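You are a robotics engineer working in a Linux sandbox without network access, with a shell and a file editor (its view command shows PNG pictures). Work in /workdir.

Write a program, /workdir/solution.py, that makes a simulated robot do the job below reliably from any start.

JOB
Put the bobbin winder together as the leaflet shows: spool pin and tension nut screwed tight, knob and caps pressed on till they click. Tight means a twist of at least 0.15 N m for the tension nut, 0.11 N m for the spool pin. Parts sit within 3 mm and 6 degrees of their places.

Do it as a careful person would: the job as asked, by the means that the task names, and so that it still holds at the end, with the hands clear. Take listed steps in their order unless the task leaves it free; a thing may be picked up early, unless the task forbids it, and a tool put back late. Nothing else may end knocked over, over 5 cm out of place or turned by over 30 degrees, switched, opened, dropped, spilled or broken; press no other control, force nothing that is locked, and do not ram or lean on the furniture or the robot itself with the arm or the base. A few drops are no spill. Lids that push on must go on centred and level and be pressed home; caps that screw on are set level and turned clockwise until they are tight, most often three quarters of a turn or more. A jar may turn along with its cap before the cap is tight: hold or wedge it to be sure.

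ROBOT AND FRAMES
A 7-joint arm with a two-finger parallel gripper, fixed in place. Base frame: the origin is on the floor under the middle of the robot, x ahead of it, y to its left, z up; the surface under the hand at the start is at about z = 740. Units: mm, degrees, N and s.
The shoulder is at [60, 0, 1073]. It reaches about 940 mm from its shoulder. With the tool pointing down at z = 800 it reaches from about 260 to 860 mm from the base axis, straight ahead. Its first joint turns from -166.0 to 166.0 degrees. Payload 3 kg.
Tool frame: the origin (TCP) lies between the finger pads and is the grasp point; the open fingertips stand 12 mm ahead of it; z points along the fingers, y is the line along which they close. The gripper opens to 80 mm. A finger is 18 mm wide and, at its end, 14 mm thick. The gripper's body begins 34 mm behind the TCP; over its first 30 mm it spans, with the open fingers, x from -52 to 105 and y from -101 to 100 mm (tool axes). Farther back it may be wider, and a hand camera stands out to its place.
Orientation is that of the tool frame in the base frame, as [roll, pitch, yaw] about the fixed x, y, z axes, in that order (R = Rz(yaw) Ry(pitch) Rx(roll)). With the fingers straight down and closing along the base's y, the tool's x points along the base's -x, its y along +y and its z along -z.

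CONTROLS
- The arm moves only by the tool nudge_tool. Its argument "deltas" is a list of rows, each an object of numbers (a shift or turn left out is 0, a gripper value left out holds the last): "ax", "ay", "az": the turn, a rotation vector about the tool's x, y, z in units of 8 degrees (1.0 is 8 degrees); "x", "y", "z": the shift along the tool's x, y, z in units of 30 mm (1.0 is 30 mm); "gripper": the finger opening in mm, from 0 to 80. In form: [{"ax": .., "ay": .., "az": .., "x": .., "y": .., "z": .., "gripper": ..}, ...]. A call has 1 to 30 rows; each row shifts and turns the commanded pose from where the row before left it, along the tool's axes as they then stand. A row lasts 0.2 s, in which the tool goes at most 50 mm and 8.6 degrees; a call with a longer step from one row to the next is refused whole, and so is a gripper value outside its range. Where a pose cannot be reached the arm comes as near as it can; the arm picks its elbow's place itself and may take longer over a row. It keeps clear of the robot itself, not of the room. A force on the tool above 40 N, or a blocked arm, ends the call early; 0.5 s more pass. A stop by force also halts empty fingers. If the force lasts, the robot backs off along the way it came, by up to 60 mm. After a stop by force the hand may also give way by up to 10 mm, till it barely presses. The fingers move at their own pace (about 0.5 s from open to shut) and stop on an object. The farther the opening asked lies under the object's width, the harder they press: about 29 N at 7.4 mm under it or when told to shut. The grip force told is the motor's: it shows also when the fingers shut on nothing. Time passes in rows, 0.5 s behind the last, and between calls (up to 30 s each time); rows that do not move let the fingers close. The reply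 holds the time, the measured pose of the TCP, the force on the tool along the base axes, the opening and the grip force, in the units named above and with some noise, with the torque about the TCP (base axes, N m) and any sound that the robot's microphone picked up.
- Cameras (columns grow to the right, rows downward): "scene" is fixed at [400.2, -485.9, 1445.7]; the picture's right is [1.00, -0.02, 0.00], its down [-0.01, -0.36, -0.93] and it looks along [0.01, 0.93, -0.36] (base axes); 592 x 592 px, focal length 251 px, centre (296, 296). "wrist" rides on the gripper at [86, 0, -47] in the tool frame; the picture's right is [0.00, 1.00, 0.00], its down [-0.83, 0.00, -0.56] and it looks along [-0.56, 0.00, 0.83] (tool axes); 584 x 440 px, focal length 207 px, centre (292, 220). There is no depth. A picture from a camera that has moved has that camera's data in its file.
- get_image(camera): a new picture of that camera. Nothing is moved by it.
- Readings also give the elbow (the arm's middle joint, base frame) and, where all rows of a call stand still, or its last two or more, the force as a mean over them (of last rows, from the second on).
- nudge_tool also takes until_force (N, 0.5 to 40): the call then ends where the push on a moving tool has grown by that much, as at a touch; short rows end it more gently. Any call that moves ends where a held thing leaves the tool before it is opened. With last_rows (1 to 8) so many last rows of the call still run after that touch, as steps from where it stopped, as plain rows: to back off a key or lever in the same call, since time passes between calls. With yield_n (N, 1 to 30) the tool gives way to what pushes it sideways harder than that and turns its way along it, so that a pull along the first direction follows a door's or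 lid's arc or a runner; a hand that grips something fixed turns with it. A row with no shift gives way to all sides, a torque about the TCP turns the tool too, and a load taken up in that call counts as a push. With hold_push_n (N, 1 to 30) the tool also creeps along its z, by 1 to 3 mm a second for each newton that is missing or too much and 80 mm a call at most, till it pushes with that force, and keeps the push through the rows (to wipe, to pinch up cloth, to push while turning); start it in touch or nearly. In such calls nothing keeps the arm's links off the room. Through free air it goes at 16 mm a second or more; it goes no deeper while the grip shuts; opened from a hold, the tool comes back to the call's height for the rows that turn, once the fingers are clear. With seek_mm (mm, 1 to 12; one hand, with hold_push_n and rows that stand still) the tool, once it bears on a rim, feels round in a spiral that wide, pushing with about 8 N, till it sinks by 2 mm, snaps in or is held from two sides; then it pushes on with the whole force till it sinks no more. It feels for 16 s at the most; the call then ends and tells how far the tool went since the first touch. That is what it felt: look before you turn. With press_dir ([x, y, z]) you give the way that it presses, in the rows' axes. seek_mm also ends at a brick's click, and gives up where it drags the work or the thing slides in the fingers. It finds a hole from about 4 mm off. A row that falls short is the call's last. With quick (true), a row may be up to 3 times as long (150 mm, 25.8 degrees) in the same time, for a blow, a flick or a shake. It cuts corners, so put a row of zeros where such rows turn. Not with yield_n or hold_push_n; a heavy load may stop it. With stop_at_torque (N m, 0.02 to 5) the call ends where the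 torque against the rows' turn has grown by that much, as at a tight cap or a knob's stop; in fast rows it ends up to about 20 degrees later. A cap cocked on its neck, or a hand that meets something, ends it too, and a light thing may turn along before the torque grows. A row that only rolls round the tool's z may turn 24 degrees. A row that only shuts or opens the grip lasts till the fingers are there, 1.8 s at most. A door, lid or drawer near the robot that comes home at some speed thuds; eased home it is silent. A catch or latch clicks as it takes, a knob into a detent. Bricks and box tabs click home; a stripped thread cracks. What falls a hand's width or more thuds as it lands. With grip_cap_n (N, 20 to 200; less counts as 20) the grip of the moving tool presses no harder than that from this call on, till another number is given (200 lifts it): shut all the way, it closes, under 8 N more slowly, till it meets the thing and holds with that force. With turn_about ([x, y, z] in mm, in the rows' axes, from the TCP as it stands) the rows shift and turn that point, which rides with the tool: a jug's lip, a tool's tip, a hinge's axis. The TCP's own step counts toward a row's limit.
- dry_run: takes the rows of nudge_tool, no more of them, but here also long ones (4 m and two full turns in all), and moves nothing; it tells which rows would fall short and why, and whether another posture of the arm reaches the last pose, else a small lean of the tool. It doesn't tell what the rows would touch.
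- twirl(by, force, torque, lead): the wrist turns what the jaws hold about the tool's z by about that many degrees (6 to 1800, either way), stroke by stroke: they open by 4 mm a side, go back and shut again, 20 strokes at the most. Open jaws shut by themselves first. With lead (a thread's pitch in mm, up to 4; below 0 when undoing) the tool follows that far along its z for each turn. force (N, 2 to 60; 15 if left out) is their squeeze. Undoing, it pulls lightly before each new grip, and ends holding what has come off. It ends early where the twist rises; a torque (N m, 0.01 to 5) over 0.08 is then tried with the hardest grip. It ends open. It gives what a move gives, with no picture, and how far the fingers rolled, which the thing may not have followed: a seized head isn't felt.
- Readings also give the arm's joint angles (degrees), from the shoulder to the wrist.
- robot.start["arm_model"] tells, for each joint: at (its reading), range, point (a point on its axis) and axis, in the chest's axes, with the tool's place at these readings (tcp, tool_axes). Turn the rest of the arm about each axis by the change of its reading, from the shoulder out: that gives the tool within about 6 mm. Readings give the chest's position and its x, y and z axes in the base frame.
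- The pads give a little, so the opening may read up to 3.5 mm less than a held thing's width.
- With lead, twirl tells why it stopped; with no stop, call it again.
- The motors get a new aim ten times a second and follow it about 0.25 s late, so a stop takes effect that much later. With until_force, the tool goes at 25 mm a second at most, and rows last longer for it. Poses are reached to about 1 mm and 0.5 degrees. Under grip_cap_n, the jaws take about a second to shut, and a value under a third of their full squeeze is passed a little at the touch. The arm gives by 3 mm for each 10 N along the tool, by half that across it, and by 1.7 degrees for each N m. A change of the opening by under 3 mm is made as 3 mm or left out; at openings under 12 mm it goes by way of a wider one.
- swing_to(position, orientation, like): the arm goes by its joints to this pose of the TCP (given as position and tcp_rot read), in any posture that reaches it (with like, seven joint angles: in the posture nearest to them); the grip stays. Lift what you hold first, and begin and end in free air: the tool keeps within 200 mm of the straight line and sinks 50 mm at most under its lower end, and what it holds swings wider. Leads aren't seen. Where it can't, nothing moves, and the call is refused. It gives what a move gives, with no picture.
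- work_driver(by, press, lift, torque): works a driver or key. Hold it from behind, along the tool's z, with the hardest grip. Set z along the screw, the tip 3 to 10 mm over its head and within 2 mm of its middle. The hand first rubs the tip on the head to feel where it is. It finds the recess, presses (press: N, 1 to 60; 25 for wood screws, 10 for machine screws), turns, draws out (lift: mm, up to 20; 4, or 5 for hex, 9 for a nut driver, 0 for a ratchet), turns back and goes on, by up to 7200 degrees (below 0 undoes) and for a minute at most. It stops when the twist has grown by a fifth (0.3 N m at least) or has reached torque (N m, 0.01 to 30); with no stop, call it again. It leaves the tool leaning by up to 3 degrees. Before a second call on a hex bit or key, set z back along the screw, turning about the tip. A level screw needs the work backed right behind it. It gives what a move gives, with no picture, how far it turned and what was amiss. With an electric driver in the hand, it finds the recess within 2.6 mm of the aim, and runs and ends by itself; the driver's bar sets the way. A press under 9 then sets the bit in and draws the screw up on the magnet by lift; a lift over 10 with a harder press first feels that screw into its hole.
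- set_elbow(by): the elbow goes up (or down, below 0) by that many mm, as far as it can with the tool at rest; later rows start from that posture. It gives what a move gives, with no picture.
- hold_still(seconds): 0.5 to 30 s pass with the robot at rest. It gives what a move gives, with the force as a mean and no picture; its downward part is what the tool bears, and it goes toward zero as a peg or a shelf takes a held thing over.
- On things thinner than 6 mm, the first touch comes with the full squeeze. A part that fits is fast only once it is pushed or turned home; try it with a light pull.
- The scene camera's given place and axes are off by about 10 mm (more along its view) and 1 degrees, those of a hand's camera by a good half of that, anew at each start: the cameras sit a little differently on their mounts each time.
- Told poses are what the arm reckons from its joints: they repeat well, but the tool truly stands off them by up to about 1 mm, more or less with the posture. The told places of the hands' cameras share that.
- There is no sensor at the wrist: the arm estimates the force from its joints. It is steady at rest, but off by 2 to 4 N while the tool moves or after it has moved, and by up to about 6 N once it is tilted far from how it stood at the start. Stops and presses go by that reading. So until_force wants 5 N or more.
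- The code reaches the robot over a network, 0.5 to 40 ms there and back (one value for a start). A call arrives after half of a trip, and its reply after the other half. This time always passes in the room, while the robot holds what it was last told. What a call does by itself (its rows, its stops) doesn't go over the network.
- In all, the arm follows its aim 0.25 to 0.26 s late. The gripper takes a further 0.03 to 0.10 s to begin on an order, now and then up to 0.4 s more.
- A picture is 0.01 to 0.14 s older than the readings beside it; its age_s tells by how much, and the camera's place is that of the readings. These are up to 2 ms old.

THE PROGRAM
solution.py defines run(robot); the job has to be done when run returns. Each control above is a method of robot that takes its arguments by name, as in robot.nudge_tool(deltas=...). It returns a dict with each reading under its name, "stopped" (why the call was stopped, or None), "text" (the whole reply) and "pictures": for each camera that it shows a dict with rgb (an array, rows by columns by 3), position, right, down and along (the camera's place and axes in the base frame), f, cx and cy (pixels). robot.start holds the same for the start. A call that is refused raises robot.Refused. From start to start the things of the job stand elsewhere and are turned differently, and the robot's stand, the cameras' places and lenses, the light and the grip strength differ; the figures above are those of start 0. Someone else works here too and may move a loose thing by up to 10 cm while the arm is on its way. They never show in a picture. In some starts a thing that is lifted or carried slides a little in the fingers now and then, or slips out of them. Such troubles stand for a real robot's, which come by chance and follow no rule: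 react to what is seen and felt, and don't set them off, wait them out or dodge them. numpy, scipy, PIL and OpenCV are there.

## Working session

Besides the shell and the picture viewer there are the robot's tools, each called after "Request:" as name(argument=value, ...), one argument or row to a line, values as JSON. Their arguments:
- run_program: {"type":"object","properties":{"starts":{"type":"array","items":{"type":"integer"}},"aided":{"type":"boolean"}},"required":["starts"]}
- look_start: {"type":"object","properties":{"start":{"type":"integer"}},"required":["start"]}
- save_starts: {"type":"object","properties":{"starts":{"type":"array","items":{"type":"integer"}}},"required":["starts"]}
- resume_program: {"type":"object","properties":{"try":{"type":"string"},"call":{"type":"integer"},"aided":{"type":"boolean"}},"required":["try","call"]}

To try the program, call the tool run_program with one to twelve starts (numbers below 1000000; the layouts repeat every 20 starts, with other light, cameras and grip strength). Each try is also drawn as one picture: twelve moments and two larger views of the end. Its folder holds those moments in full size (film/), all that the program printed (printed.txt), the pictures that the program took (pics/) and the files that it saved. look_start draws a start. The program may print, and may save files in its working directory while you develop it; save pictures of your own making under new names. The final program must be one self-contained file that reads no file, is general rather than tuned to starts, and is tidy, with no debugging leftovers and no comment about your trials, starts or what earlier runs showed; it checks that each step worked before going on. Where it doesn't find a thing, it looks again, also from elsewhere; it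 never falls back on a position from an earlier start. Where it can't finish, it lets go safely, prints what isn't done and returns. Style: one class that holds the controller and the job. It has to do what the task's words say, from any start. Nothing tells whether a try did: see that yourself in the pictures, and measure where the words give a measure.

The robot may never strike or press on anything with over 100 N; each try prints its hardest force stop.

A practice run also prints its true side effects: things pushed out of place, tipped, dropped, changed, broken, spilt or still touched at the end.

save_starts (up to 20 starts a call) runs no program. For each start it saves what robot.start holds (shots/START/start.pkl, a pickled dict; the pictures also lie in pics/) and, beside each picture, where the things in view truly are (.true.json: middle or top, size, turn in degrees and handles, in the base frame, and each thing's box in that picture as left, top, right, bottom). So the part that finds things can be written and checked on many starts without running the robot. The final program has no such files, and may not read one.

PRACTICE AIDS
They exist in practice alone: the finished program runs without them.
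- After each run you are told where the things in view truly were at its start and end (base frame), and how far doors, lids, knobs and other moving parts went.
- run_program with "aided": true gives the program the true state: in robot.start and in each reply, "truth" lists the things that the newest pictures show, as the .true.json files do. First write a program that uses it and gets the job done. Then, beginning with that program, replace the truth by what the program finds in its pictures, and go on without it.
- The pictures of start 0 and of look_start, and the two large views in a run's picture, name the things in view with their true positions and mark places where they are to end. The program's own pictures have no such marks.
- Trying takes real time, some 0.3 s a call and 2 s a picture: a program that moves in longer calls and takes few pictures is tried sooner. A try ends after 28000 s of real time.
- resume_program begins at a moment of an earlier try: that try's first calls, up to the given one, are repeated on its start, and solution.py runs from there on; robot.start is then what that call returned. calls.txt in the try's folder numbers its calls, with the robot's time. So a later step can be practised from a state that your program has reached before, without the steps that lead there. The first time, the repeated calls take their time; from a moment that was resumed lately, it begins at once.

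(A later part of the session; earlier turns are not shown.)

```bash
cd /workdir && cat src/f_room.py src/h_plan.py src/d_fit.py
```

```text
# ---------------------------------------------------------------------------- room for the hand

ROOM_ENOUGH = 25.0


def box_gaps(points, boxes):
    """How far each point (columns) lies outside each box (rows), along the axis where that is most."""
    low, high, points = boxes[:, 0, :, None], boxes[:, 1, :, None], np.ascontiguousarray(points.T)
    return np.maximum(low - points, points - high).max(1)


def box_edges(box, spacing):
    lines = [np.linspace(low, high, int((high - low) / spacing) + 2) for low, high in np.transpose(box)]
    edges = [grid(*[line if k == along else line[[0, -1]] for k, line in enumerate(lines)]) for along in range(3)]
    return np.concatenate([edge.reshape(-1, 3) for edge in edges])


def skin(solid, spacing=3.0):
    """Points over the surface of a solid of revolution and what is fixed to it."""
    rings = np.concatenate([np.linspace(a, b, int(np.linalg.norm(b - a) / (2 * spacing)) + 1, endpoint=False)
                            for a, b in zip(solid.profile, solid.profile[1:])])
    points = [(r * np.cos(a), r * np.sin(a), h) for r, h in rings
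              for a in np.linspace(0, 2 * np.pi, int(2 * np.pi * r / spacing) + 1, endpoint=False)]
    return np.concatenate([points + solid.at] + [skin(extra, spacing) for extra in solid.extras])


SKINS = {name: skin(part) for name, part in PARTS.items()}
POST_SKINS = np.concatenate([skin(post) for post in POSTS])
FIXED_EDGES = np.concatenate([box_edges(box, 4) for box in (BOARD_BOX, PLATE_BOX, RAIL_BOX, *NEIGHBOUR_BOXES)]
                             + [place(LEAFLET, box_edges(box, 8)) for box in SLOPING_THINGS]
                             + [skin(peg) for peg in PEGS])
FIXED_EDGES = FIXED_EDGES[((FIXED_EDGES > (-520, -240, -1)) & (FIXED_EDGES < (520, 360, 400))).all(1)]


def hand_room(tool, boxes, things):
    """Free room (mm) at a tool pose: of the fingers from what is fixed, of the fingers from the points
    of things, and of the other boxes from both."""
    corners = place(tool, boxes[:, CORNERS, range(3)].reshape(-1, 3))
    fixed = np.minimum(box_gaps(corners, FLAT_THINGS).min(0), box_gaps(within(LEAFLET, corners), SLOPING_THINGS).min(0))
    bounds = np.array([[boxes[:, 0].min(0), boxes[:, 1].max(0)]])
    rooms = []
    for points in (FIXED_EDGES, things):
        points = within(tool, points)
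        rooms.append(box_gaps(points[box_gaps(points, bounds)[0] < ROOM_ENOUGH], boxes).min(1, initial=ROOM_ENOUGH))
    fixed, loose = np.minimum(fixed.reshape(-1, 8).min(1), rooms[0]), rooms[1]
    return vec(fixed[:FINGER_BOXES].min(), loose[:FINGER_BOXES].min(), np.minimum(fixed, loose)[FINGER_BOXES:].min())


# ---------------------------------------------------------------------------- ways to hold a part


def crowding(room):
    """The cost of little room (as hand_room tells it); infinite where the hand would strike."""
    return np.exp(-room / (1, 3, 8)) @ (0.3, 1, 2.5) if (room > (-1, 0.8, 2)).all() else np.inf


def withdrawn(tool, by):
    """A tool pose moved upward, as steeply as it can go without the pads closing in on what is between them."""
    return pose(tool.origin + by * unit(UP - tool.axes[:, 1] * tool.axes[2, 1]), tool.axes)


def way_in_cost(tool, width, things):
    """The cost of a tool pose and of the way down to it."""
    boxes = hand_boxes(width)
    cost = crowding(hand_room(tool, boxes, things))
    for by in (12, 30) if cost < np.inf else ():
        cost = max(cost, crowding(hand_room(withdrawn(tool, by), boxes, things)))
    return cost + ((180 - tilt_of(tool)) / 70) ** 4


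def laid(part, middle, way, tilt):
    """The pose of a part with its top tilted toward a heading. Its x axis is the one that dips."""
    axes = turn(UP, way) @ turn((0, 1, 0), tilt)
    return pose(middle - axes[:, 2] * part.height / 2, axes)


def readings(seen):
    """The poses that a sighting stands for, as far as the part's symmetry leaves a choice."""
    part, tilt, way = PARTS[seen.name], tilt_of(seen.at), heading(seen.at.axes[:, 2])
    if part.extras:
        return [seen.at]
    if part.reversible:
        leanings = [(way, tilt)] * bool(tilt < 125) + [(way + 180, 180 - tilt)] * bool(tilt > 55)
    else:
        leanings = [(way, tilt)] if tilt < 175 else [(way, tilt) for way in range(0, 360, 45)]
    return [laid(part, middle_of(seen), *leaning) for leaning in leanings]


def swung(at, about, degrees):
    """A pose turned about the vertical through a point."""
    return compose(pose(about, turn(UP, degrees)), pose(at.origin - about, at.axes))


def clear_of_ground(tool, span):
    """A tool pose, raised as far as the fingertips need on their way to a part that wide."""
    corners = place(tool, grid((-9, 9), np.linspace(-1, 1, 5) * (20 + span / 2), (-6, FINGERTIP)).reshape(-1, 3))
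    return raised(tool, max((ground(corners) + 1.3 - corners[:, 2]).max(), 0))


def is_long(part):
    return part.height > 3 * part.girth


# A hold is (cost, tool pose, the part's pose once it is gripped, the part's width across the open pads).


def holds_from_above(part, at):
    return [(0.0, compose(at, pose(UP * part.grip, hand_axes(yaw))), at, part.girth) for yaw in range(0, 360, 10)]


def holds_across(part, at, slants, cost=0.3, swing=0):
    """Holds with the hand at these angles to a part's axis, coming from the side opposite to its x axis.
    With a swing the pads close askew, and turn the part along with them if it is long."""
    (low, high), holds, span = part.band, [], part.girth
    band, points = place(at, UP * np.linspace(low, high, 40)[:, None]), place(at, skin(part, 2.0)) if swing else None
    for slant, back, height in product(slants, (0, 1), np.linspace(low, high, 5)):
        axes = turn(UP, swing) @ at.axes @ (hand_axes(180, -slant) if back else hand_axes(0, slant))
        tool = pose(place(at, UP * height) - 3 * axes[:, 2], axes)
        if swing:
            x, y, z = within(tool, points).T
            between = y[(abs(x) < 9) & (z < FINGERTIP)]
            span, tool = np.ptp(between), compose(tool, pose((0, (between.max() + between.min()) / 2, 0)))
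        tool = clear_of_ground(tool, span)
        x, _, z = within(tool, band).T
        length = ((abs(x) < 8.7) & (z > -5.7) & (z < FINGERTIP - 0.3)).mean() * (high - low)
        if length > 4 and span < 60:
            gripped = swung(at, tool.origin, swing) if is_long(part) else at
            holds.append((cost + 3 * np.exp(-length / 6) + 0.005 * height, tool, gripped, span))
    return holds


def holds_standing(part, at):
    """Holds along a standing part's axis, and leaning ones for where those have no room."""
    sides = [compose(at, pose((0, 0, 0), turn(UP, way))) for way in range(0, 360, 15) if not part.extras]
    return holds_from_above(part, at) + [hold for side in sides for hold in holds_across(part, side, (12, 30), 1.5)]


def holds_for_post(part, at):
    """Holds in which a part can be turned upright: a fallen one by a hand that leans one way, then the other."""
    tilt = tilt_of(at)
    if tilt < 25:
        return holds_standing(part, at)
    return holds_from_above(part, at) * bool(tilt < 55) + holds_across(part, at, np.arange(max(tilt - 54, 10), 77, 4))


def holds_for_moving(part, at):
    """Any holds that lift a part: also by its two ends, and askew ones, in which the pads turn a long part."""
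    tilt = tilt_of(at)
    if tilt < 25:
        return holds_standing(part, at)
    if tilt > 150:
        return holds_across(part, at, (132, 136, 140))
    holds = holds_across(part, at, tilt - np.arange(-40, 51, 10))
    for swing in (15, -15, 30, -30, 45, -45) + (60, -60, 75, -75, 90) * (not is_long(part)):
        holds += holds_across(part, at, tilt - np.arange(-30, 31, 15), 0.8 + abs(np.sin(np.radians(2 * swing))), swing)
    return holds


def open_spots(things, count):
    """The spots of the board that lie farthest from everything."""
    spots = grid(np.arange(-220, 221, 20.0), np.arange(-80, 121, 20.0), [0.0]).reshape(-1, 3)
    points = np.r_[things, FIXED_EDGES[abs(FIXED_EDGES[:, 2]) < 30]] * (1, 1, 0)
    room = np.array([np.linalg.norm(points - spot, axis=1).min() for spot in spots]) * (ground(spots) == 0)
    chosen = []
    for _ in range(count):
        chosen.append(spots[room.argmax()])
        room[np.linalg.norm(spots - chosen[-1], axis=1) < 35] = 0
    return np.array(chosen)


# ---------------------------------------------------------------------------- fitting outlines to pictures


def lathe_outline(solid, eye, spacing):
    """Rims, creases and flanks of a solid of revolution seen from eye: points and directions along them."""
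    profile, edge = solid.profile, np.diff(solid.profile, axis=0)
    length = np.hypot(*edge.T)
    normal = edge[:, ::-1] * (1, -1) / length[:, None]
    distance, bearing = np.hypot(*eye[:2]) + 1e-6, np.arctan2(eye[1], eye[0])
    rows = []
    for i in range(1, len(edge)):
        r, h = profile[i]
        angles = np.linspace(-np.pi, np.pi, max(int(2 * np.pi * r / spacing), 8), endpoint=False)
        below, above = [n[0] * (distance * np.cos(angles) - r) + n[1] * (eye[2] - h) > 0 for n in normal[i - 1:i + 1]]
        convex = edge[i - 1, 0] * edge[i, 1] > edge[i - 1, 1] * edge[i, 0]
        sharp = normal[i - 1] @ normal[i] < 0.6
        rows += [(r, h, a, 0, 1, 0) for a in angles[(below != above) & convex | below & above & sharp]]
    for start, along, size, n in zip(profile, edge, length, normal):
        cosine = (start[0] - n[1] * (eye[2] - start[1]) / n[0]) / distance if n[0] > 1e-3 else 2
        count = max(int(size / spacing), 1) if abs(cosine) < 1 else 0
        rows += [(*(start + along * (j + 0.5) / count), side * np.arccos(cosine), along[0], 0, along[1])
                 for j in range(count) for side in (-1, 1)]
    r, h, angles, outward, around, upward = np.array(rows).T
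    radial = np.c_[np.cos(angles + bearing), np.sin(angles + bearing), 0 * r]
    points = radial * r[:, None] + UP * h[:, None]
    tangents = radial * outward[:, None] + np.cross(UP, radial) * around[:, None] + UP * upward[:, None]
    return points, tangents


def inside(solid, points, margin=0.0):
    """Whether points lie within a solid of revolution, its bore included."""
    rising = np.flatnonzero(np.diff(solid.profile[:, 1]) > 0)
    r, h = solid.profile[np.c_[rising, rising + 1].ravel()].T
    return np.hypot(points[..., 0], points[..., 1]) < np.interp(points[..., 2], h, r, left=-9, right=-9) + margin


def unhidden(points, tangents, eye, solids):
    """The points of an outline that none of the solids hides from eye."""
    sights = points[:, None] + unit(eye - points)[:, None] * np.geomspace(0.6, 90, 32)[:, None]
    seen = ~np.any([inside(solid, sights - solid.at, -0.15).any(1) for solid in solids], 0)
    return points[seen], tangents[seen]


def outline_of(solids, hiding=(), plate=False):
    """A function that gives what is seen of upright solids, and of the plate if asked, from behind the hiding ones."""
    def outline(eye, spacing):
        pieces = [plate_outline(eye, spacing)] if plate else []
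        for solid in solids:
            points, tangents = lathe_outline(solid, eye - solid.at, spacing)
            pieces.append((points + solid.at, tangents))
        return unhidden(*map(np.concatenate, zip(*pieces)), eye, (*solids, *hiding))
    return outline


def plate_outline(eye, spacing):
    """The plate's rounded top edge wherever its side faces away from eye."""
    half = PLATE_HALF - PLATE_CORNER
    cores, outs = [], []
    for quarter in range(4):
        spin = turn(UP, 90 * quarter)
        reach, span = half[quarter % 2], half[1 - quarter % 2]
        cores += [spin @ (reach, y, 0) for y in np.arange(-span, span, 3 * spacing)]
        outs += [spin[:, 0]] * (len(cores) - len(outs))
        outs += [spin @ turn(UP, a)[:, 0] for a in np.arange(0, 90, 12 * spacing)]
        cores += [spin @ (reach, span, 0)] * (len(outs) - len(cores))
    outs = np.array(outs)
    cores = np.array(cores) + outs * (PLATE_CORNER - PLATE_FILLET) + UP * (PLATE - PLATE_FILLET)
    along = np.cross(UP, outs)
    far = ((eye - cores) * outs).sum(1) < 0
    rim = cores + PLATE_FILLET * unit(np.cross(along, eye - cores))
    return rim[far], along[far]


def seen_outline(outline, at, view, spacing):
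    """The part of an outline that a view shows: points, pixels, and the normals in space and in the picture."""
    points, tangents = outline(within(at, view.eye), spacing)
    points = place(at, points)
    normals = unit(np.cross(points - view.eye, tangents @ at.axes.T))
    pixels = project(view, points)
    seen = sample(view.clear, pixels, cv2.INTER_NEAREST) > 0
    return points[seen], pixels[seen], normals[seen], unit(normals[seen] @ view.axes[:, :2])


def nearest_edges(view, pixels, normals, reach):
    """How far along each normal the picture has an edge, and how distinct it is (0 to 1)."""
    offsets = np.arange(-reach - 0.75, reach + 0.76, 0.25)
    line = pixels[:, None] + normals[:, None] * offsets[:, None]
    along = normals[:, None, ::-1] * (1, -1)
    colours = sum(sample(view.rgb, line + k * along, cv2.INTER_CUBIC) for k in (-1, 0, 1)) / 3
    contrast = np.linalg.norm(colours[:, 4:] - colours[:, :-4], axis=-1)
    before, at, after = contrast[:, :-2], contrast[:, 1:-1], contrast[:, 2:]
    offsets = offsets[3:-3]
    peaks = np.where((at >= before) & (at > after), at, 0)
    best = np.arange(len(pixels)), (np.sqrt(peaks) * np.exp(-(offsets / reach) ** 2)).argmax(1)
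    distinct = ramp(peaks[best] * np.maximum(100 / (colours.mean((1, 2)) + 20), 1), 5, 22)
    return offsets[best[1]] + 0.25 * peak_offset(before[best], at[best], after[best]), distinct


def fit_outline(outline, guess, views, pivot, slack, reaches, spacing=1.0, frame=np.eye(3)):
    """Moves a pose till its outline lies on the pictures' edges. Returns it and the share that does so.

    slack holds the expected shifts (mm) and turns (degrees) of the guess, about the pivot, along the axes of frame."""
    both = np.kron(np.eye(2), frame)
    stiffness = both @ np.diag(4 / np.square(slack)) @ both.T
    state, at, support = np.zeros(6), guess, 0.0
    for reach in reaches:
        rows = [np.empty((0, 8))]
        for view in views:
            points, pixels, normals, flat = seen_outline(outline, at, view, spacing)
            scale = view.f / ((points - view.eye) @ view.axes[:, 2]) / np.linalg.norm(normals @ view.axes[:, :2], axis=1)
            slopes = np.c_[normals, np.radians(np.cross(points - place(at, pivot), normals))] * scale[:, None]
            rows.append(np.c_[(slopes, *nearest_edges(view, pixels, flat, reach))])
        slopes, offsets, distinct = np.split(np.concatenate(rows), [6, 7], 1)
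        offsets, distinct, change = offsets.ravel(), distinct.ravel(), np.zeros(6)
        for width in (reach, reach / 2, reach / 3, reach / 3):
            weighted = slopes.T * distinct / (1 + ((offsets - slopes @ change) / width) ** 2) ** 2
            change = np.linalg.solve(weighted @ slopes + stiffness, weighted @ offsets - stiffness @ state)
        state += change
        axes = spun(state[3:]) @ guess.axes
        at = pose(place(guess, pivot) + state[:3] - axes @ pivot, axes)
        support = (distinct * (abs(offsets - slopes @ change) < 0.6)).sum() / max(len(offsets), 30)
    return at, support


def fit_plate(solids, guess, views, enough=0.5):
    """The plate's pose near a guess, with the solids on it, and its support. Turned and shifted guesses follow
    until one fits well enough."""
    outline, best = outline_of(solids, plate=True), (guess, 0.0)
    shifts = [(0, 0, 0), (0, 7, 0), (0, -7, 0), (7, 0, 0), (-7, 0, 0)]
    for shift, spin in product(shifts, (0, 3, -3)):
        at, _ = fit_outline(outline, compose(guess, pose(shift, turn(UP, spin))), views, UP * PLATE,
                            (8, 8, 0.5, 0.001, 0.001, 5), (10, 6, 6, 4, 3), 2.5)
        fit = fit_outline(outline, at, views, UP * PLATE, (3, 3, 1, 0.001, 0.001, 2), (3, 2, 1.5, 1.25, 1.25), 1.2)
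        best = max(best, fit, key=lambda fit: fit[1])
        if best[1] > enough:
            break
    return best
```

```bash
cd /workdir && cat src/g_find.py src/c_calib.py
```

```text
# ---------------------------------------------------------------------------- finding parts

SEARCH_AREA = (np.arange(-340, 310, 2.0), np.arange(-176, 200, 2.0))
LOOK_ALIKES = ("spool cap", "spool pin", "bobbin", "tension disc")
LEAST_LIKENESS = 0.2


def thing(name, at, score=1.0):
    """A part in a certain pose, and how well the pictures show it there."""
    return SimpleNamespace(name=name, at=at, score=score)


def points_of(seen):
    return place(seen.at, SKINS[seen.name])


def middle_of(seen):
    return place(seen.at, UP * PARTS[seen.name].height / 2)


def wood_colour(views):
    """The board's colour as this camera shows it in this light (logarithms of red, green, blue)."""
    points = grid(np.r_[-235:-125:6, 125:235:6], np.r_[-95:30:6], [0]).reshape(-1, 3)
    seen = [sample(view.rgb, pixels)[sample(view.clear, pixels, cv2.INTER_NEAREST) > 0]
            for view in views for pixels in [project(view, points)]]
    return np.median(np.log(np.concatenate(seen) + 4), 0)


def over_mat(view):
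    """Mask of the pixels that have the board or the mat behind them, and not the pale table or the leaflet."""
    rows, columns = view.rgb.shape[:2]
    pixels = grid(np.arange(rows), np.arange(columns))[..., ::-1]
    rays = np.dstack([(pixels - view.centre) / view.f, np.ones((rows, columns))]) @ view.axes.T
    hits = view.eye + rays * (TABLE - view.eye[2]) / np.minimum(rays[..., 2:], -1e-3)
    return ((hits[..., :2] > MAT[0]) & (hits[..., :2] < MAT[1])).all(-1)


def describe(view, wood):
    """Adds to a view how well each pixel shows each colour, and the direction of its edges as a doubled angle."""
    smooth = cv2.GaussianBlur(view.rgb, (0, 0), 0.7)
    red, green, blue = np.moveaxis(np.log(smooth + 4) - wood, -1, 0).astype(np.float32)
    warm, yellow, light = red - green, green - blue, (red + green + blue) / 3
    grey = ramp(warm, -0.32, -0.23) * ramp(warm, 0.1, 0.02) * ramp(yellow, -0.06, -0.14)
    white = grey * ramp(light, -0.6, -0.1)
    black = ramp(warm, -0.34, -0.26) * ramp(warm, 0.2, 0.1) * ramp(yellow, -0.1, -0.18) * ramp(light, -0.3, -0.6)
    brass = ramp(warm, 0.5, 0.35) * ramp(yellow, 0.2, 0.45)
    orange = ramp(warm, 0.3, 0.5) * ramp(yellow, 0.2, 0.4)
    near_orange = cv2.dilate(cv2.blur(orange, (5, 5)), np.ones((101, 101)))
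    telling = np.where(over_mat(view), 1, 0.12).astype(np.float32)
    view.colours = {"grey": grey * telling, "white": white * telling, "black": black, "brass": brass,
                    "brass or black": np.maximum(brass, black), "red": ramp(warm, 0.2, 0.45) * ramp(yellow, 0.35, 0.15),
                    "orange with white": np.maximum(orange, 0.7 * white * near_orange * telling)}
    log = np.log(smooth + 20)
    dx, dy = cv2.Sobel(log, -1, 1, 0, scale=1 / 8), cv2.Sobel(log, -1, 0, 1, scale=1 / 8)
    doubled = np.dstack([(dx * dx - dy * dy).sum(-1), (2 * dx * dy).sum(-1)])
    view.edges = doubled / ((dx * dx + dy * dy).sum(-1, keepdims=True) + 0.07 ** 2)
    view.open = view.clear.astype(np.float32)


def ground(points):
    """Height of the table, board, plate or rail under points."""
    height = np.full(points.shape[:-1], TABLE)
    for low, high in (BOARD_BOX, PLATE_BOX, RAIL_BOX):
        x, y = points[..., 0], points[..., 1]
        height[(x > low[0]) & (x < high[0]) & (y > low[1]) & (y < high[1])] = high[2]
    return height


@cache
def appearance(name, count=48):
    """A part's outline about its middle for every 4 degrees between its axis and the line of sight:
    points, directions, lengths; and points that fill it."""
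    part = PARTS[name]
    middle, points, tangents, lengths = UP * part.height / 2, [], [], []
    for angle in np.arange(2, 180, 4):
        sight = turn((0, 1, 0), angle) @ UP
        outline, along = outline_of([part])(middle + sight * 180, 0.8)
        length = np.cumsum(np.linalg.norm(np.cross(unit(along), sight), axis=1))
        chosen = np.searchsorted(length, (np.arange(count) + 0.5) / count * length[-1])
        points.append(outline[chosen] - middle)
        tangents.append(along[chosen])
        lengths.append(length[-1])
    cloud = np.random.default_rng(0).uniform(-1, 1, (4000, 3)) * (part.radius, part.radius, part.height / 2)
    filling = cloud[inside(part, cloud + middle, -1)][:count // 2]
    return np.float32(points), np.float32(tangents), np.array(lengths) / np.median(lengths), np.float32(filling)


def likeness(name, middles, axes, views, reach=290):
    """How well the views show a part at each of many middles and axes (about 0 to 1)."""
    points, tangents, lengths, filling = appearance(name)
    edge, colour, weight = np.zeros((3, len(middles)))
    for view in views:
        distance = np.linalg.norm(view.eye - middles, axis=1)
        i = np.flatnonzero((distance < reach) & (sample(view.clear, project(view, middles), cv2.INTER_NEAREST) > 0))
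        if len(i) == 0:
            continue
        sight = (view.eye - middles[i]) / distance[i, None]
        slant = np.clip(np.degrees(np.arccos(np.clip((sight * axes[i]).sum(1), -1, 1))) // 4, 0, 44).astype(int)
        across = unit(np.cross(axes[i], sight + 1e-6))
        frames = np.float32(np.stack([np.cross(across, axes[i]), across, axes[i]], 1) @ view.axes)
        origins = np.float32((middles[i] - view.eye) @ view.axes)[:, None]
        at, along, within_part = points[slant] @ frames + origins, tangents[slant] @ frames, filling @ frames + origins
        rays = at[..., :2] / at[..., 2:]
        pixels = rays * np.float32(view.f) + np.float32(view.centre)
        dx, dy = np.moveaxis(along[..., :2] - rays * along[..., 2:], -1, 0)
        cosine, sine = np.moveaxis(sample(view.edges, pixels), -1, 0)
        aligned = (cosine * (dy * dy - dx * dx) - sine * 2 * dx * dy) / (dx * dx + dy * dy + 1e-9)
        shown = sample(view.open, pixels, cv2.INTER_NEAREST)
        filled = within_part[..., :2] / within_part[..., 2:] * np.float32(view.f) + np.float32(view.centre)
        share = (shown.mean(1) + 0.1) * (150 / distance[i]) ** 2
        edge[i] += (((aligned - 0.25) * shown).mean(1) / (shown.mean(1) + 0.1) * lengths[slant] + 0.25) * share
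        colour[i] += (sample(view.colours[PARTS[name].colour], filled) * sample(view.open, filled)).mean(1) * share
        weight[i] += share
    return np.maximum(edge, 0) * np.sqrt(colour / (weight + 0.05)) / (weight + 0.05)


def resting_axes(part):
    """Directions that a part's axis may have: standing, leaning on an edge, or fallen over."""
    spread = 48 if part.height > 60 else 20
    rings = [(tilt, 1 if tilt % 180 == 0 else spread) for tilt in part.rests] + [(17, 6), (33, 10)]
    return np.array([turn(UP, 360 * k / count) @ turn((0, 1, 0), tilt) @ UP for tilt, count in rings for k in range(count)])


def lowered(part, spots, axis):
    """Middles of a part with that axis, lowered onto the ground at spots."""
    rims = part.profile[part.profile[:, 0] > 2]
    rims = rims[cv2.convexHull(np.float32(rims), returnPoints=False).ravel()]
    angles = np.radians(np.arange(0, 360, 45))
    frame = turn(UP, heading(axis)) @ turn((0, 1, 0), angle_between(UP, axis))
    hull = np.array([(r * np.cos(a), r * np.sin(a), h - part.height / 2) for r, h in rims for a in angles]) @ frame.T
    return np.c_[spots[:, :2], (ground(spots[:, None] * (1, 1, 0) + hull) - hull[:, 2]).max(1)]


def likely_spots(name, views, count):
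    """The spots of the search area where the views best agree on a part's colour and on edges."""
    part, spots = PARTS[name], grid(*SEARCH_AREA, [0.0]).reshape(-1, 3)
    spots = spots[(spots[:, 1] < LEAFLET.origin[1]) | (abs(spots[:, 0]) > LEAFLET_SIZE[0] / 2)]
    points = spots + UP * (ground(spots) + min(part.radius, part.height * 0.7))[:, None]
    total, weight = np.zeros((2, len(spots)))
    for view in views:
        pixels, blur = project(view, points), 0.5 * part.radius
        busy = cv2.GaussianBlur(np.linalg.norm(view.edges, axis=-1) * view.open, (0, 0), blur + 4)
        coloured = cv2.GaussianBlur(view.colours[part.colour] * view.open, (0, 0), blur)
        share = sample(view.clear, pixels, cv2.INTER_NEAREST) * (150 / np.linalg.norm(points - view.eye, axis=1)) ** 4
        total += sample(np.sqrt(coloured * np.minimum(busy, 0.15)), pixels) * share
        weight += share
    return spots[np.argsort(-total / (weight + 0.01))[:count]]


def polish(name, middle, axis, views):
    """Climbs from a rough middle and axis to the best likeness nearby; returns the part as it is then seen."""
    dice, part = np.random.default_rng(0), PARTS[name]
    for spread in (2.0, 1.4, 1.0, 0.6):
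        middles = middle + dice.normal(0, spread, (200, 3)) * (1, 1, 0.6)
        axes = unit(axis + dice.normal(0, spread / max(part.height / 2, part.radius), (200, 3)))
        middles[0], axes[0] = middle, axis
        scores = likeness(name, middles, axes, views)
        middle, axis = middles[scores.argmax()], axes[scores.argmax()]
    return thing(name, pose(middle - axis * part.height / 2, upright_to(axis)), scores.max())


def search_part(name, views, spots, count=1):
    """The count best sightings of a part at or about the spots, each in another place."""
    part, sightings = PARTS[name], []
    axes = resting_axes(part)
    middles = np.array([lowered(part, spots, axis) for axis in axes])
    scores = np.array([likeness(name, row, np.tile(axis, (len(spots), 1)), views) for row, axis in zip(middles, axes)])
    for _ in range(count):
        near = np.linalg.norm(spots - spots[scores.max(0).argmax()], axis=1) < max(part.radius + 4, part.height / 2)
        guesses = [(middles[i, (scores[i] * near).argmax()], axes[i]) for i in np.argsort(-(scores * near).max(1))[:5]]
        sightings.append(max((polish(name, *guess, views) for guess in guesses), key=lambda seen: seen.score))
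        scores[:, near] = 0
    return sightings


def clash(a, b):
    """Whether two sightings take up the same space."""
    return any(inside(PARTS[one.name], within(one.at, points_of(other)), 1.0).mean() > 0.1
               for one, other in ((a, b), (b, a)))


def find_parts(names, views):
    """Those of the named parts that the views show. The look-alikes are each sought in several places,
    and the best set of sightings that do not clash is taken."""
    choices = [[]]
    for name, part in [(name, part) for name, part in PARTS.items() if name in names]:
        for seen, view in product(choices[0], views):
            if name not in LOOK_ALIKES or seen.name not in LOOK_ALIKES:
                blot(view.open, view, points_of(seen))
        spots = likely_spots(name, views, 1500 if part.colour in ("grey", "white") else 500)
        sightings = search_part(name, views, spots, 6 if name in LOOK_ALIKES else 1)
        for _ in range(names.count(name)):
            choices += [choice + [seen] for choice in choices for seen in sightings
                        if not any(clash(seen, other) for other in choice)]
            choices = sorted(choices, key=lambda choice: sum(LEAST_LIKENESS - seen.score for seen in choice))[:20]
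    return choices[0]


def shrunk(view, wood):
    """A near view at the coarser scale that searching needs."""
    small = SimpleNamespace(eye=view.eye, axes=view.axes, f=view.f / 2, centre=(view.centre - 0.5) / 2,
                            rgb=cv2.resize(view.rgb, None, fx=0.5, fy=0.5, interpolation=cv2.INTER_AREA))
    small.clear = cv2.resize(view.clear, small.rgb.shape[1::-1], interpolation=cv2.INTER_NEAREST)
    describe(small, wood)
    return small


def refit(seen, views, slack=(2, 2, 2, 8, 8, 8)):
    """A sighting after its outline has been fitted to near views."""
    part = PARTS[seen.name]
    reaches = (7, 4, 3, 2, 1.5, 1.25)
    return thing(seen.name, *fit_outline(outline_of([part]), seen.at, views, UP * part.height / 2, slack, reaches))


def tipped(seen, axes):
    """A sighting with other axes, turned about its middle."""
    return thing(seen.name, pose(middle_of(seen) - axes[:, 2] * PARTS[seen.name].height / 2, axes))


def measure_part(seen, views, others, wood):
    """A part's exact pose from near views of the place where it was last seen, or None if it is not there."""
    part, coarse = PARTS[seen.name], [shrunk(view, wood) for view in views]
    for other, view in product(others, coarse):
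        blot(view.open, view, points_of(other))

    def merit(fit):
        look = likeness(fit.name, middle_of(fit)[None], fit.at.axes[None, :, 2], coarse)[0]
        return fit.score * ramp(look, 0.1, 0.25)

    spots = middle_of(seen) + grid(*[np.arange(-20, 21, 2.0)] * 2, [0]).reshape(-1, 3)
    guesses = [seen, *search_part(seen.name, coarse, spots)]
    best = max((refit(guess, views) for guess in guesses), key=merit)
    for spread in np.degrees(vec(3, 1) / max(part.height / 2, part.radius)):
        leans = [turn(turn(UP, way)[:, 0], spread) for way in range(0, 360, 60)]
        best = max(best, *[refit(tipped(best, best.at.axes @ lean), views) for lean in leans], key=merit)
    resting = []
    for guess, rest in product((best, *guesses), part.rests):
        way = heading(guess.at.axes[:, 2])
        middle = lowered(part, middle_of(guess)[None], laid(part, UP, way, rest).axes[:, 2])[0]
        resting.append(refit(thing(seen.name, laid(part, middle, way, rest)), views, (3, 3, 0.3, 0.01, 0.01, 8)))
    resting = max(resting, key=merit)
    if merit(resting) > (0.75 if abs(tilt_of(best.at) - tilt_of(resting.at)) < 6 else 0.92) * merit(best):
        best = resting
    return best if merit(best) > 0.2 else None


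def find_crank(wheel, views, spins, hiding=()):
    """The wheel's pose, turned about its axis by about one of the spins so that its crank pin fits the views."""
    outline, slack = outline_of([CRANK_PIN], hiding), (0.7, 0.3, 0.3, 0.01, 0.01, 8)
    guesses = [pose(wheel.origin, wheel.axes @ turn(UP, spin)) for spin in spins]
    fits = [fit_outline(outline, at, views, vec(0, 0, 0), slack, (6, 4, 2, 1.25), 0.6, at.axes) for at in guesses]
    return max(fits, key=lambda fit: fit[1])


# ---------------------------------------------------------------------------- cameras


def make_view(picture, frame, tool=None, width=80.0):
    """A picture with its camera's place in a frame. tool is the TCP's pose if the camera rides on the hand."""
    axes = frame.axes.T @ spun(spin_of(np.array([picture[k] for k in ("right", "down", "along")]).T))
    return SimpleNamespace(rgb=np.asarray(picture["rgb"], np.float32), f=picture["f"],
                           centre=vec(picture["cx"], picture["cy"]) - 0.5, tool=tool, width=width,
                           eye=within(frame, picture["position"]), axes=axes, told_axes=axes)


def apply_mount(view, mount):
    """Places a wrist camera by its mount: its offset from the TCP and its turn, both in its told axes."""
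    view.eye = view.tool.origin + view.told_axes @ mount[:3]
    view.axes = view.told_axes @ spun(mount[3:])


def blot(mask, view, points):
    """Clears a mask where a view shows the hull of the points."""
    pixels = project(view, points)
    if abs(pixels).max() < 5000:
        cv2.fillConvexPoly(mask, cv2.convexHull(np.round(pixels).astype(np.int32)), 0)


def clear_of_hand(view, margin):
    """Mask of the pixels that the hand does not cover."""
    mask = np.ones(view.rgb.shape[:2], np.uint8)
    for box in hand_boxes(view.width)[:FINGER_BOXES + 1]:
        blot(mask, view, place(view.tool, box[CORNERS, range(3)]))
    return cv2.erode(mask, np.ones((2 * margin + 1,) * 2), borderValue=0)


def match_plate(view, cell=5.0):
    """The best match of a teal plate on wood in a view in the robot's frame: a score (0 to 1) and the kit frame."""
    spots = grid(np.arange(-400, 950, cell), np.arange(-950, 950, cell), [BOARD_Z + PLATE - 4])[:, :, 0]
    log = np.log(cv2.GaussianBlur(view.rgb, (0, 0), 1) + 8)
    log -= np.median((log - log[..., 1:2]).reshape(-1, 3), 0)
    red, green, blue = np.moveaxis(sample(log, project(view, spots)), -1, 0)
    teal, wood = ramp(green - red, 0.3, 0.5), ramp(red - blue, 0.05, 0.2)
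    window = grid(*[np.arange(-36, 37) * cell] * 2)
    best = (-1.0, None)
    for yaw in np.arange(0, 180, 3.0):
        outside = (abs(window @ turn(UP, yaw)[:2, :2]) - PLATE_HALF).max(-1)
        plate, ring = np.float32(outside < -2), np.float32((outside > 4) & (outside < 32))
        score = cv2.filter2D(teal, -1, plate / plate.sum()) * cv2.filter2D(wood, -1, ring / ring.sum())
        at = np.unravel_index(score.argmax(), score.shape)
        if score[at] > best[0]:
            away = 0 if turn(UP, yaw)[:, 1] @ spots[at] > 0 else 180
            best = (score[at], pose((*spots[at][:2], BOARD_Z), turn(UP, yaw + away)))
    return best


def peak_offset(before, at, after):
    """Where the parabola through three neighbouring values peaks."""
    return np.clip(0.5 * (before - after) / np.minimum(before - 2 * at + after, -1e-9), -1, 1)


def track_leaflet(views, leaflet, reach, half=12):
    """Follows corners of the leaflet's print through the views. Rows: track, view, column, row, weight."""
    sheet = grid(np.arange(LEAFLET_SIZE[1]), np.arange(LEAFLET_SIZE[0]) - LEAFLET_SIZE[0] / 2)

    def on_sheet(along_up):
        return leaflet.origin + along_up[..., ::-1] @ leaflet.axes[:, :2].T

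    flats, masks, scales = [], [], []
    for view in views:
        pixels = project(view, on_sheet(sheet))
        du, dv = np.gradient(pixels, axis=(0, 1))
        area = abs(du[..., 0] * dv[..., 1] - du[..., 1] * dv[..., 0])
        scale = area / np.sqrt((du ** 2 + dv ** 2).sum(-1) + 1e-9)
        flat = cv2.GaussianBlur(sample(np.log(view.rgb.mean(-1) + 10), pixels, cv2.INTER_CUBIC), (0, 0), 1.2)
        seen = sample(clear_of_hand(view, 4 + reach), pixels, cv2.INTER_NEAREST) & (scale > 0.35)
        flats.append(flat - cv2.GaussianBlur(flat, (0, 0), 5))
        masks.append(cv2.erode(seen, np.ones((2 * half + 1,) * 2), borderValue=0))
        scales.append(np.minimum(scale, 1.0))
    flats = [np.pad(flat, reach) for flat in flats]
    rows, track = [], 0
    sharpest = np.argmax([mask * scale for mask, scale in zip(masks, scales)], 0)
    for i, (flat, mask) in enumerate(zip(flats, masks)):
        corners = cv2.goodFeaturesToTrack(flat[reach:-reach, reach:-reach], 80, 0.1, 14,
                                          mask=mask & (sharpest == i), blockSize=9)
        for x, y in [] if corners is None else corners[:, 0].astype(int):
            patch = flat[y + reach - half:y + reach + half + 1, x + reach - half:x + reach + half + 1]
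            track += 1
            for j in [j for j, other in enumerate(masks) if other[y, x]]:
                window = flats[j][y - half:y + half + 2 * reach + 1, x - half:x + half + 2 * reach + 1]
                match = cv2.matchTemplate(window, patch, cv2.TM_CCOEFF_NORMED)
                r, c = np.unravel_index(match.argmax(), match.shape)
                if match[r, c] > 0.85 and 0 < r < 2 * reach and 0 < c < 2 * reach:
                    shift = vec(r + peak_offset(*match[r - 1:r + 2, c]), c + peak_offset(*match[r, c - 1:c + 2]))
                    pixel = project(views[j], on_sheet(sheet[y, x] + shift - reach))
                    rows.append((track, j, *pixel, scales[j][y, x]))
    return np.array(rows).reshape(-1, 5)


def calibrate_mount(views, mount):
    """The wrist camera's mount that makes all views agree on the leaflet, and how well they then do."""
    tcps, cameras = np.array([view.tool.origin for view in views]), np.array([view.told_axes for view in views])
    guess = np.r_[mount, 0, 0, 0]

    def plane(x):
        return compose(LEAFLET, pose(UP * x[8], spun((x[6], x[7], 0))))

    def disagreement(x, rows):
        (track, i), weight, leaflet = rows[:, :2].T.astype(int), rows[:, 4], plane(x)
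        eyes = within(leaflet, tcps + cameras @ x[:3])[i]
        rays = np.c_[(rows[:, 2:4] - views[0].centre) / views[0].f, np.ones(len(rows))]
        rays = np.einsum("nij,nj->ni", cameras[i], rays @ spun(x[3:6]).T) @ leaflet.axes
        hits = eyes[:, :2] - rays[:, :2] * eyes[:, 2:] / rays[:, 2:]
        means = np.transpose([np.bincount(track, h * weight ** 2) for h in hits.T])[track]
        errors = (hits - means / np.bincount(track, weight ** 2)[track, None]) * weight[:, None]
        return np.r_[errors.ravel(), (x - guess) * 0.02]

    x = guess
    for reach, scale in ((16, 1.0), (5, 0.4), (3, 0.3)):
        rows = track_leaflet(views, plane(x), reach)
        if len(rows) < 100:
            return mount, np.inf
        fit = least_squares(disagreement, x, loss="cauchy", f_scale=scale, args=(rows,))
        x = fit.x
        for view in views:
            apply_mount(view, x[:6])
    return x[:6], np.median(abs(fit.fun))
```

```bash
cd /workdir && cat dev/debug.py dev/plan.py dev/diag.py dev/mkresume.py dev/t10.py dev/lib.py; nproc; ls runs
```

```text
# ---- practice-only logging
import pickle as _pk, time as _t, traceback as _tb
np.set_printoptions(precision=2,suppress=True,linewidth=220)
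_T0=_t.time(); _L=open('log.txt','w'); _V=[]; _S=SimpleNamespace(n=0,w=None,stack=[],truth={},snaps=[])
def log(*a): print(*a,file=_L,flush=True)
def _p(p): return '%s yaw %.0f lean %.0f'%(p.origin,yaw_of(p),180-tilt_of(p))
class _R:
    def __init__(s,r): s.r=r; s.start=r.start; s.Refused=r.Refused
    def __getattr__(s,name):
        def f(**k):
            o=getattr(s.r,name)(**k); _S.n+=1; w=_S.w
            if name=='dry_run':
                if 'would fall short' in o: log('    dry',o['text'][:150])
            elif name=='get_image':
                for t in o.get('truth') or []: _S.truth.setdefault(t['name'],{})[0]=t
                _S.last=o.get('truth')
            else:
                x={a:b for a,b in o.items() if a not in('stopped','text','clock','position','tcp_rot','contact_force','wrist_torque','width','gripper_force','joint angles','elbow','pictures','truth','chest position','chest axes',"joints allow a turn about the tool's z of",'mean force','stops so far') and not a.startswith('stopped in')}
                kk={a:b for a,b in k.items() if a not in('deltas','press_dir')}
                g=k.get('deltas',[{}])[0].get('gripper')
                if kk or x or o['stopped'] or g is not None: log('    #%d t%.0f'%(_S.n,o['clock']),name[:5],kk or '','' if g is None else 'g%.0f'%g,within(w.kit,o['position']),'F',o['contact_force'],'Tz',o['wrist_torque'][2],'w',o['width'],(o['stopped'] or '').replace('the force on the tool changed by as much as was asked','F').split(';')[0][:70],x or '')
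            return o
        return f
def _wrap(name,show=None,pre=None):
    f=getattr(WinderAssembly,name)
    def g(s,*a,**k):
        _S.stack.append(name); t=_t.process_time()
        if pre: pre(s,*a,**k)
        try: r=f(s,*a,**k)
        except Exception as e:
            if len(_S.stack)==1 or not hasattr(e,'seen'): log('!! #%d'%_S.n,name,repr(e)); e.seen=1
            raise
        finally: _S.stack.pop()
        if show: show(s,r,_t.process_time()-t,*a,**k)
        return r
    setattr(WinderAssembly,name,g)
def _fn(name,show):
    f=globals()[name]
    def g(*a,**k):
        r=f(*a,**k); show(r,*a,**k); return r
    globals()[name]=g
def _look(s,v,t):
    v.n=_S.n; _V.append(dict(n=_S.n,tag='/'.join(_S.stack),step=getattr(_S,'step',''),rgb=v.rgb.astype(np.uint8),f=v.f,centre=v.centre,tool=v.tool,width=v.width,eye=v.eye,axes=v.axes,told_axes=v.told_axes,clear=v.clear,held=s.held and thing(s.held.name,s.held.at),plate=s.plate,crank=s.crank,fitted=len(s.fitted),truth=_S.last,loose=[thing(x.name,x.at,x.score) for x in s.loose]))
def _head(s,step,*a):
    _S.step=step.name; log('==',_S.stack[-1],step.name,'#%d t%.0f real %.0f'%(_S.n,s.reply['clock'],_t.time()-_T0))
    _S.snaps.append((_S.n,_S.stack[-1],STEPS.index(step) if step.name!='tension disc' else len(s.fitted),_pk.dumps({k:(len(v) if k=='fitted' else v) for k,v in vars(s).items() if k not in('robot','reply')})))
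_wrap('look',_look)
for _n in('put_on','align','press','screw_by_rim','screw_by_shaft','recover'): _wrap(_n,pre=_head)
for _n in('fetch','insert','run_down','find_kit'): _wrap(_n)
_wrap('calibrate',lambda s,r,t:log('kit',s.kit.origin,heading(s.kit.axes[:,0]),'mount',s.mount,'q %.2f'%_S.pq,'#%d'%_S.n))
_wrap('survey',lambda s,r,t,*a:log('survey #%d'%_S.n,'; '.join('%s %.0f,%.0f t%.0f %.2f'%(x.name.split()[-1],*middle_of(x)[:2],tilt_of(x.at),x.score) for x in s.loose)))
_wrap('take',pre=lambda s,seen,way,at,wd:log('  grasp',seen.name,_p(way[0]),'in part',within(at,way[0].origin),'open %.0f'%wd,'room',hand_room(way[0],hand_boxes(wd),s.obstacles())))
_wrap('set_down',pre=lambda s,tool:log('  set down',_p(tool)))
_wrap('with_seating',lambda s,r,t,*a:log('  direct cost %.2f (%.0fs)'%(min([o[0] for o in r],default=np.inf),t)))
_wrap('ways_to_better_spot',lambda s,r,t,*a:log('  move cost %.2f (%.0fs)'%(min([o[0] for o in r],default=np.inf),t)))
_wrap('settle',lambda s,r,t,g:log('    settled',g.origin-s.tool.origin,_p(g),'q',*[round(q) for q in s.reply['joint angles']]))
_wrap('follow_plate',lambda s,r,t,v:log('  plate',s.plate.origin,'%.2f crank %.1f q %.2f (%.0fs)'%(heading(s.plate.axes[:,0]),s.crank,_S.pq,t)))
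_fn('fit_plate',lambda r,*a:setattr(_S,'pq',r[1]))
_wrap('gap_under',lambda s,r,t,step:log('  gap',r and round(r,2),'q',_S.q[-2:]))
def _pre_held(s,v): _S.h=s.held.at
_wrap('follow_held',lambda s,r,t,v:log('  held',_S.h.origin,'fit',within(s.tool,_S.fit.origin),'tilt %.1f'%angle_between(_S.h.axes[:,2],_S.fit.axes[:,2]@s.tool.axes),'q',_S.q[-1],'ADOPTED' if s.held.at is not _S.h else ''),pre=_pre_held)
_wrap('let_go',pre=lambda s:s.held and log('  bottom at %.1f'%(place(s.tool,s.held.at.origin)[2]-PLATE)))
def _fit(r,*a,**k): _S.fit=r[0]; _S.qs=(getattr(_S,'qs',[])+[round(float(r[1]),2)])[-6:]; _S.q=_S.qs
_fn('fit_outline',_fit)
_fn('measure_part',lambda r,seen,*a:log('  measured',r and (r.at.origin,'tilt %.1f head %.0f q %.2f'%(tilt_of(r.at),heading(r.at.axes[:,2]),r.score),'moved',middle_of(r)-middle_of(seen))))
def run(robot):
    w=_S.w=WinderAssembly.__new__(WinderAssembly)
    try:
        if 'RESUME' in globals(): RESUME(w,_R(robot))
        else: w.__init__(_R(robot)); w.assemble()
    except Exception: log(_tb.format_exc()); print(_tb.format_exc()[-600:])
    finally:
        log('end #%d t%.0f'%(_S.n,w.reply['clock']))
        _pk.dump(dict(views=_V,kit=w.kit,wood=w.wood,snaps=_S.snaps),open('rec.pkl','wb'))
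from diag import *
sl=lambda p: -np.degrees(np.arcsin(p.axes[2,0]))
for L in map(int,sys.argv[1:]):
    w,_,_,f=setup(L,'drive wheel')
    w.measure=lambda seen:None
    def take(seen,way,at,wd):
        tool=way[0]; room=hand_room(tool,hand_boxes(wd),w.obstacles())
        w.msg='%2d %-14s t%3.0f pick %4.0f/%3.0f h%.0f w%.0f %s'%(L,seen.name,tilt_of(seen.at),yaw_of(tool),sl(tool),within(at,tool.origin)[2],wd,room.round(0))
        w.dull=tilt_of(seen.at)<40 and room[2]>7 and room[1]>1.4
        w.loose=[r for r in w.loose if r is not seen]; w.held=thing(seen.name,relative(tool,at))
    def set_down(tool):
        w.loose.append(thing(w.held.name,compose(tool,w.held.at))); w.held=None
        print(w.msg,'MOVE to',middle_of(w.loose[-1]).round(0),'head %.0f'%heading(w.loose[-1].at.axes[:,2]))
    w.take=take; w.set_down=set_down
    for st in STEPS:
        t=time.time()
        try:
            w.fetch(st)
            c,(put,)=min(w.seatings(st,w.held.at,w.obstacles()),key=lambda o:o[0])
            if not w.dull: print(w.msg,'put %4.0f/%3.0f c%.1f'%(yaw_of(put),sl(put),c),'%.0fs'%(time.time()-t))
        except RuntimeError as e:
            print(L,st.name,'FAIL',e); seen=[r for r in w.loose if r.name==st.name][0]; w.loose=[r for r in w.loose if r is not seen]
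        w.held=None; w.fitted.append(st)
from lib import *
def setup(L,upto):
    class Fake:
        def dry_run(s,**k): return {}
    f=[f for f in files()[1:] if lay(f)%20==L][0]
    k=pickle.load(open(f[:-4]+'_kit.pkl','rb')); R=pickle.load(open(f[:-4]+'_det.pkl','rb'))
    w=WinderAssembly.__new__(WinderAssembly); w.robot=Fake(); w.kit=k; w.plate=pose((0,0,0)); w.crank=0; w.fitted=[]; w.held=None; w.width=80
    w.tool=pose((0,0,150),hand_axes(90)); w.reply={'joint angles':[0]*7}
    for r in R:
        P=PARTS[r.name]; t=tilt_of(r.at)
        if t<15 or 'spring' in r.name: t=0
        if t>70: t=P.rests[1]
        h=heading(r.at.axes[:,2]) if t else 0; a=laid(P,middle_of(r),h,t); r.at=laid(P,lowered(P,middle_of(r)[None],a.axes[:,2])[0],h,t)
    w.loose=R
    for st in STEPS:
        seen=[r for r in w.loose if r.name==st.name][0]
        if st.name==upto: return w,st,seen,f
        w.loose=[r for r in w.loose if r is not seen]; w.fitted.append(st)
if __name__=='__main__':
    ims=[]
    for L,n in ((5,'tension spring'),(18,'crank knob'),(11,'crank knob'),(7,'tension spring')):
        w,st,seen,f=setup(L,n); P=st.part
        print(L,n,middle_of(seen),heading(seen.at.axes[:,2]),[(r.name,middle_of(r).round(0).tolist()) for r in w.loose if np.linalg.norm(middle_of(r)-middle_of(seen))<130 and r is not seen])
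        H=[(hand_room(t,hand_boxes(sp+7),w.obstacles()),t,sp) for at in readings(seen) for c,t,a,sp in holds_for_moving(P,at)]
        H.sort(key=lambda h:-min(h[0]-(-1,.8,3)))
        for r,t,sp in H[:4]: print('   ',r,'yaw %.0f lean %.0f span %.0f'%(yaw_of(t),-np.degrees(np.arcsin(t.axes[2,0])),sp),t.origin)
        d,V,k=load(f); v=min([v for v in V if v.tag=='survey'],key=lambda v:np.linalg.norm(v.eye-middle_of(seen))+1000*(sample(v.clear,project(v,middle_of(seen)[None]))[0]==0))
        ims.append(tele(v,middle_of(seen),90,450)[0])
    cv2.imwrite('v/a.png',np.vstack([np.hstack(ims[:2]),np.hstack(ims[2:])]))
# usage: mkresume.py run_start call [last step index]
import sys,pickle,base64,subprocess
run,call=sys.argv[1],int(sys.argv[2]); last=int(sys.argv[3]) if len(sys.argv)>3 else 12
d=pickle.load(open('/workdir/runs/%s/rec.pkl'%run,'rb'))
n,phase,idx,state=[s for s in d['snaps'] if s[0]==call][0]
open('/workdir/dev/_resume.py','w').write('''
def RESUME(w,robot):
    import base64
    st=_pk.loads(base64.b64decode(%r)); st['fitted']=list(STEPS[:st['fitted']]); w.robot=robot
    w.least_width=0; w.left_at=None; w.clarity=0.6; vars(w).update(st); _S.last=None; _S.n=0; w.note(robot.start)
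    phase=%r; i=len(w.fitted)-(phase not in('put_on','recover'))
    try:
        for k,step in enumerate(STEPS[i:%d]):
            if k or phase in('put_on','recover'):
                w.clicked=False
                if not k and phase=='recover': w.recover(step,1)
                w.persist(w.put_on,step,w.recover)
            w.finish(step)
        w.travel(pose((0,-60,220),hand_axes(90))); print('resume done')
    except RuntimeError as e: print('Stopped',e)
'''.replace('_S.n=0','_S.n=%d'%call)%(base64.b64encode(state),phase,last+1))
subprocess.run(['/workdir/build.sh','dev/_resume.py'])
from lib import *
d,V=rec('018')
for name,lo,hi in (('spool pin',476,495),('spool pin',508,530),('crank knob',237,250)):
    views=[v for v in V if lo<v.n<hi and 'fetch' in v.tag]; seen=[s for s in views[0].loose if s.name==name][0]
    for k in (2,3):
        r=measure_part(seen,views[:k],[s for s in views[0].loose if s is not seen],d['wood']); print(name,k,r.at.origin,tilt_of(r.at),heading(r.at.axes[:,2]),r.score)
k=d['kit']; t=pose((0,0,0),hand_axes(10,0))
w=WinderAssembly.__new__(WinderAssembly); w.kit=k
for yaw,lean in ((10,0),(90,0),(180,0),(0,52),(60,52),(150,52),(180,-70),(240,-70),(0,-46)):
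    tool=pose((-85,15,70),hand_axes(yaw,lean)); f=hand_axes(w.bearing(tool), FOREARM_LEAN)[:, 2] @ tool.axes
    print(yaw,lean,heading(f*(-1,-1,1)).round(),(w.bearing(tool)-yaw).round(),w.wrist_cost(tool).round(2))
import glob,pickle,time,sys,os,json
for f in sorted(glob.glob('/workdir/src/*.py')): exec(open(f).read())
from mont import mont
np.set_printoptions(precision=2,suppress=True,linewidth=200)
def files(): return sorted(glob.glob('/workdir/runs/00[678]*/survey.pkl'),key=lambda f:int(f.split('start')[1].split('/')[0])%20)
def lay(f): return int(f.split('start')[1].split('/')[0])
def load(f):
    d=pickle.load(open(f,'rb')); k=pickle.load(open(f[:-4]+'_kit.pkl','rb')); m=np.load(f[:-4]+'_mount.npy'); V=[]
    for v in d['views']:
        w=make_view(v['pic'],k,relative(k,pose(v['pos'],v['axes'])),v['width']); w.tag=v['tag']; apply_mount(w,m); w.clear=clear_of_hand(w,3); V.append(w)
    return d,V,k
def tele(v,t,half,n=300):
    z=unit(t-v.eye); x=unit(np.cross(z,UP)+1e-6); y=np.cross(z,x); d=np.linalg.norm(t-v.eye)
    g=(np.arange(n)-(n-1)/2)*2*half/n
    im=sample(v.rgb,project(v,t+g[None,:,None]*x+g[:,None,None]*y),cv2.INTER_CUBIC).clip(0,255).astype(np.uint8)[...,::-1].copy()
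    def pr(Q):
        q=(Q-v.eye)@np.array([x,y,z]).T
        return q[...,:2]/q[...,2:]*d*n/2/half+(n-1)/2
    return im,pr
def overlay(v,outline,at,t,half,n=300,sp=None):
    im,pr=tele(v,t,half,n)
    for p in pr(place(at,outline(within(at,v.eye),sp or half/14)[0])):
        if abs(p).max()<2000: cv2.circle(im,(int(p[0]*16),int(p[1]*16)),9,(0,255,0),-1,cv2.LINE_AA,4)
    return im
def truths(d):
    T={}
    for v in d['views']:
        for t in v['truth'] or []: T[(t['name'],tuple(np.round(np.array(t['centre'])/12)) if t['name']=='tension disc' else 0)]=t
    return list(T.values())
def rec0(run):
    d=pickle.load(open(glob.glob('/workdir/runs/%s*/rec.pkl'%run)[0],'rb')); V=[]; k=d['kit']
    for v in d['views']:
        w=make_view(v['pic'],k,relative(k,pose(v['pos'],v['axes'])),v['width']); w.tag=v['tag']; apply_mount(w,d['mount']); w.clear=clear_of_hand(w,2); w.truth=v.get('truth'); V.append(w)
    return d,V
def rec(run):
    f=sorted(glob.glob('/workdir/runs/%s*/rec.pkl'%run))[0]; d=pickle.load(open(f,'rb')); V=[]
    for v in d['views']:
        v=SimpleNamespace(**v); v.rgb=v.rgb.astype(np.float32); V.append(v)
    return d,V
2
002_start16
003_start16
004_start16
005_start16
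006_start20
006_start22
006_start39
007_start41
007_start43
007_start44
007_start45
007_start46
007_start47
007_start48
007_start49
007_start50
008_start51
008_start52
008_start53
008_start54
008_start55
008_start56
008_start57
008_start58
008_start60
009_start45
010_start45
011_start45
012_start45
013_start45
014_start10
015_start10
016_start10
017_start10
017_start5
018_start10
019_start10
019_start5
```

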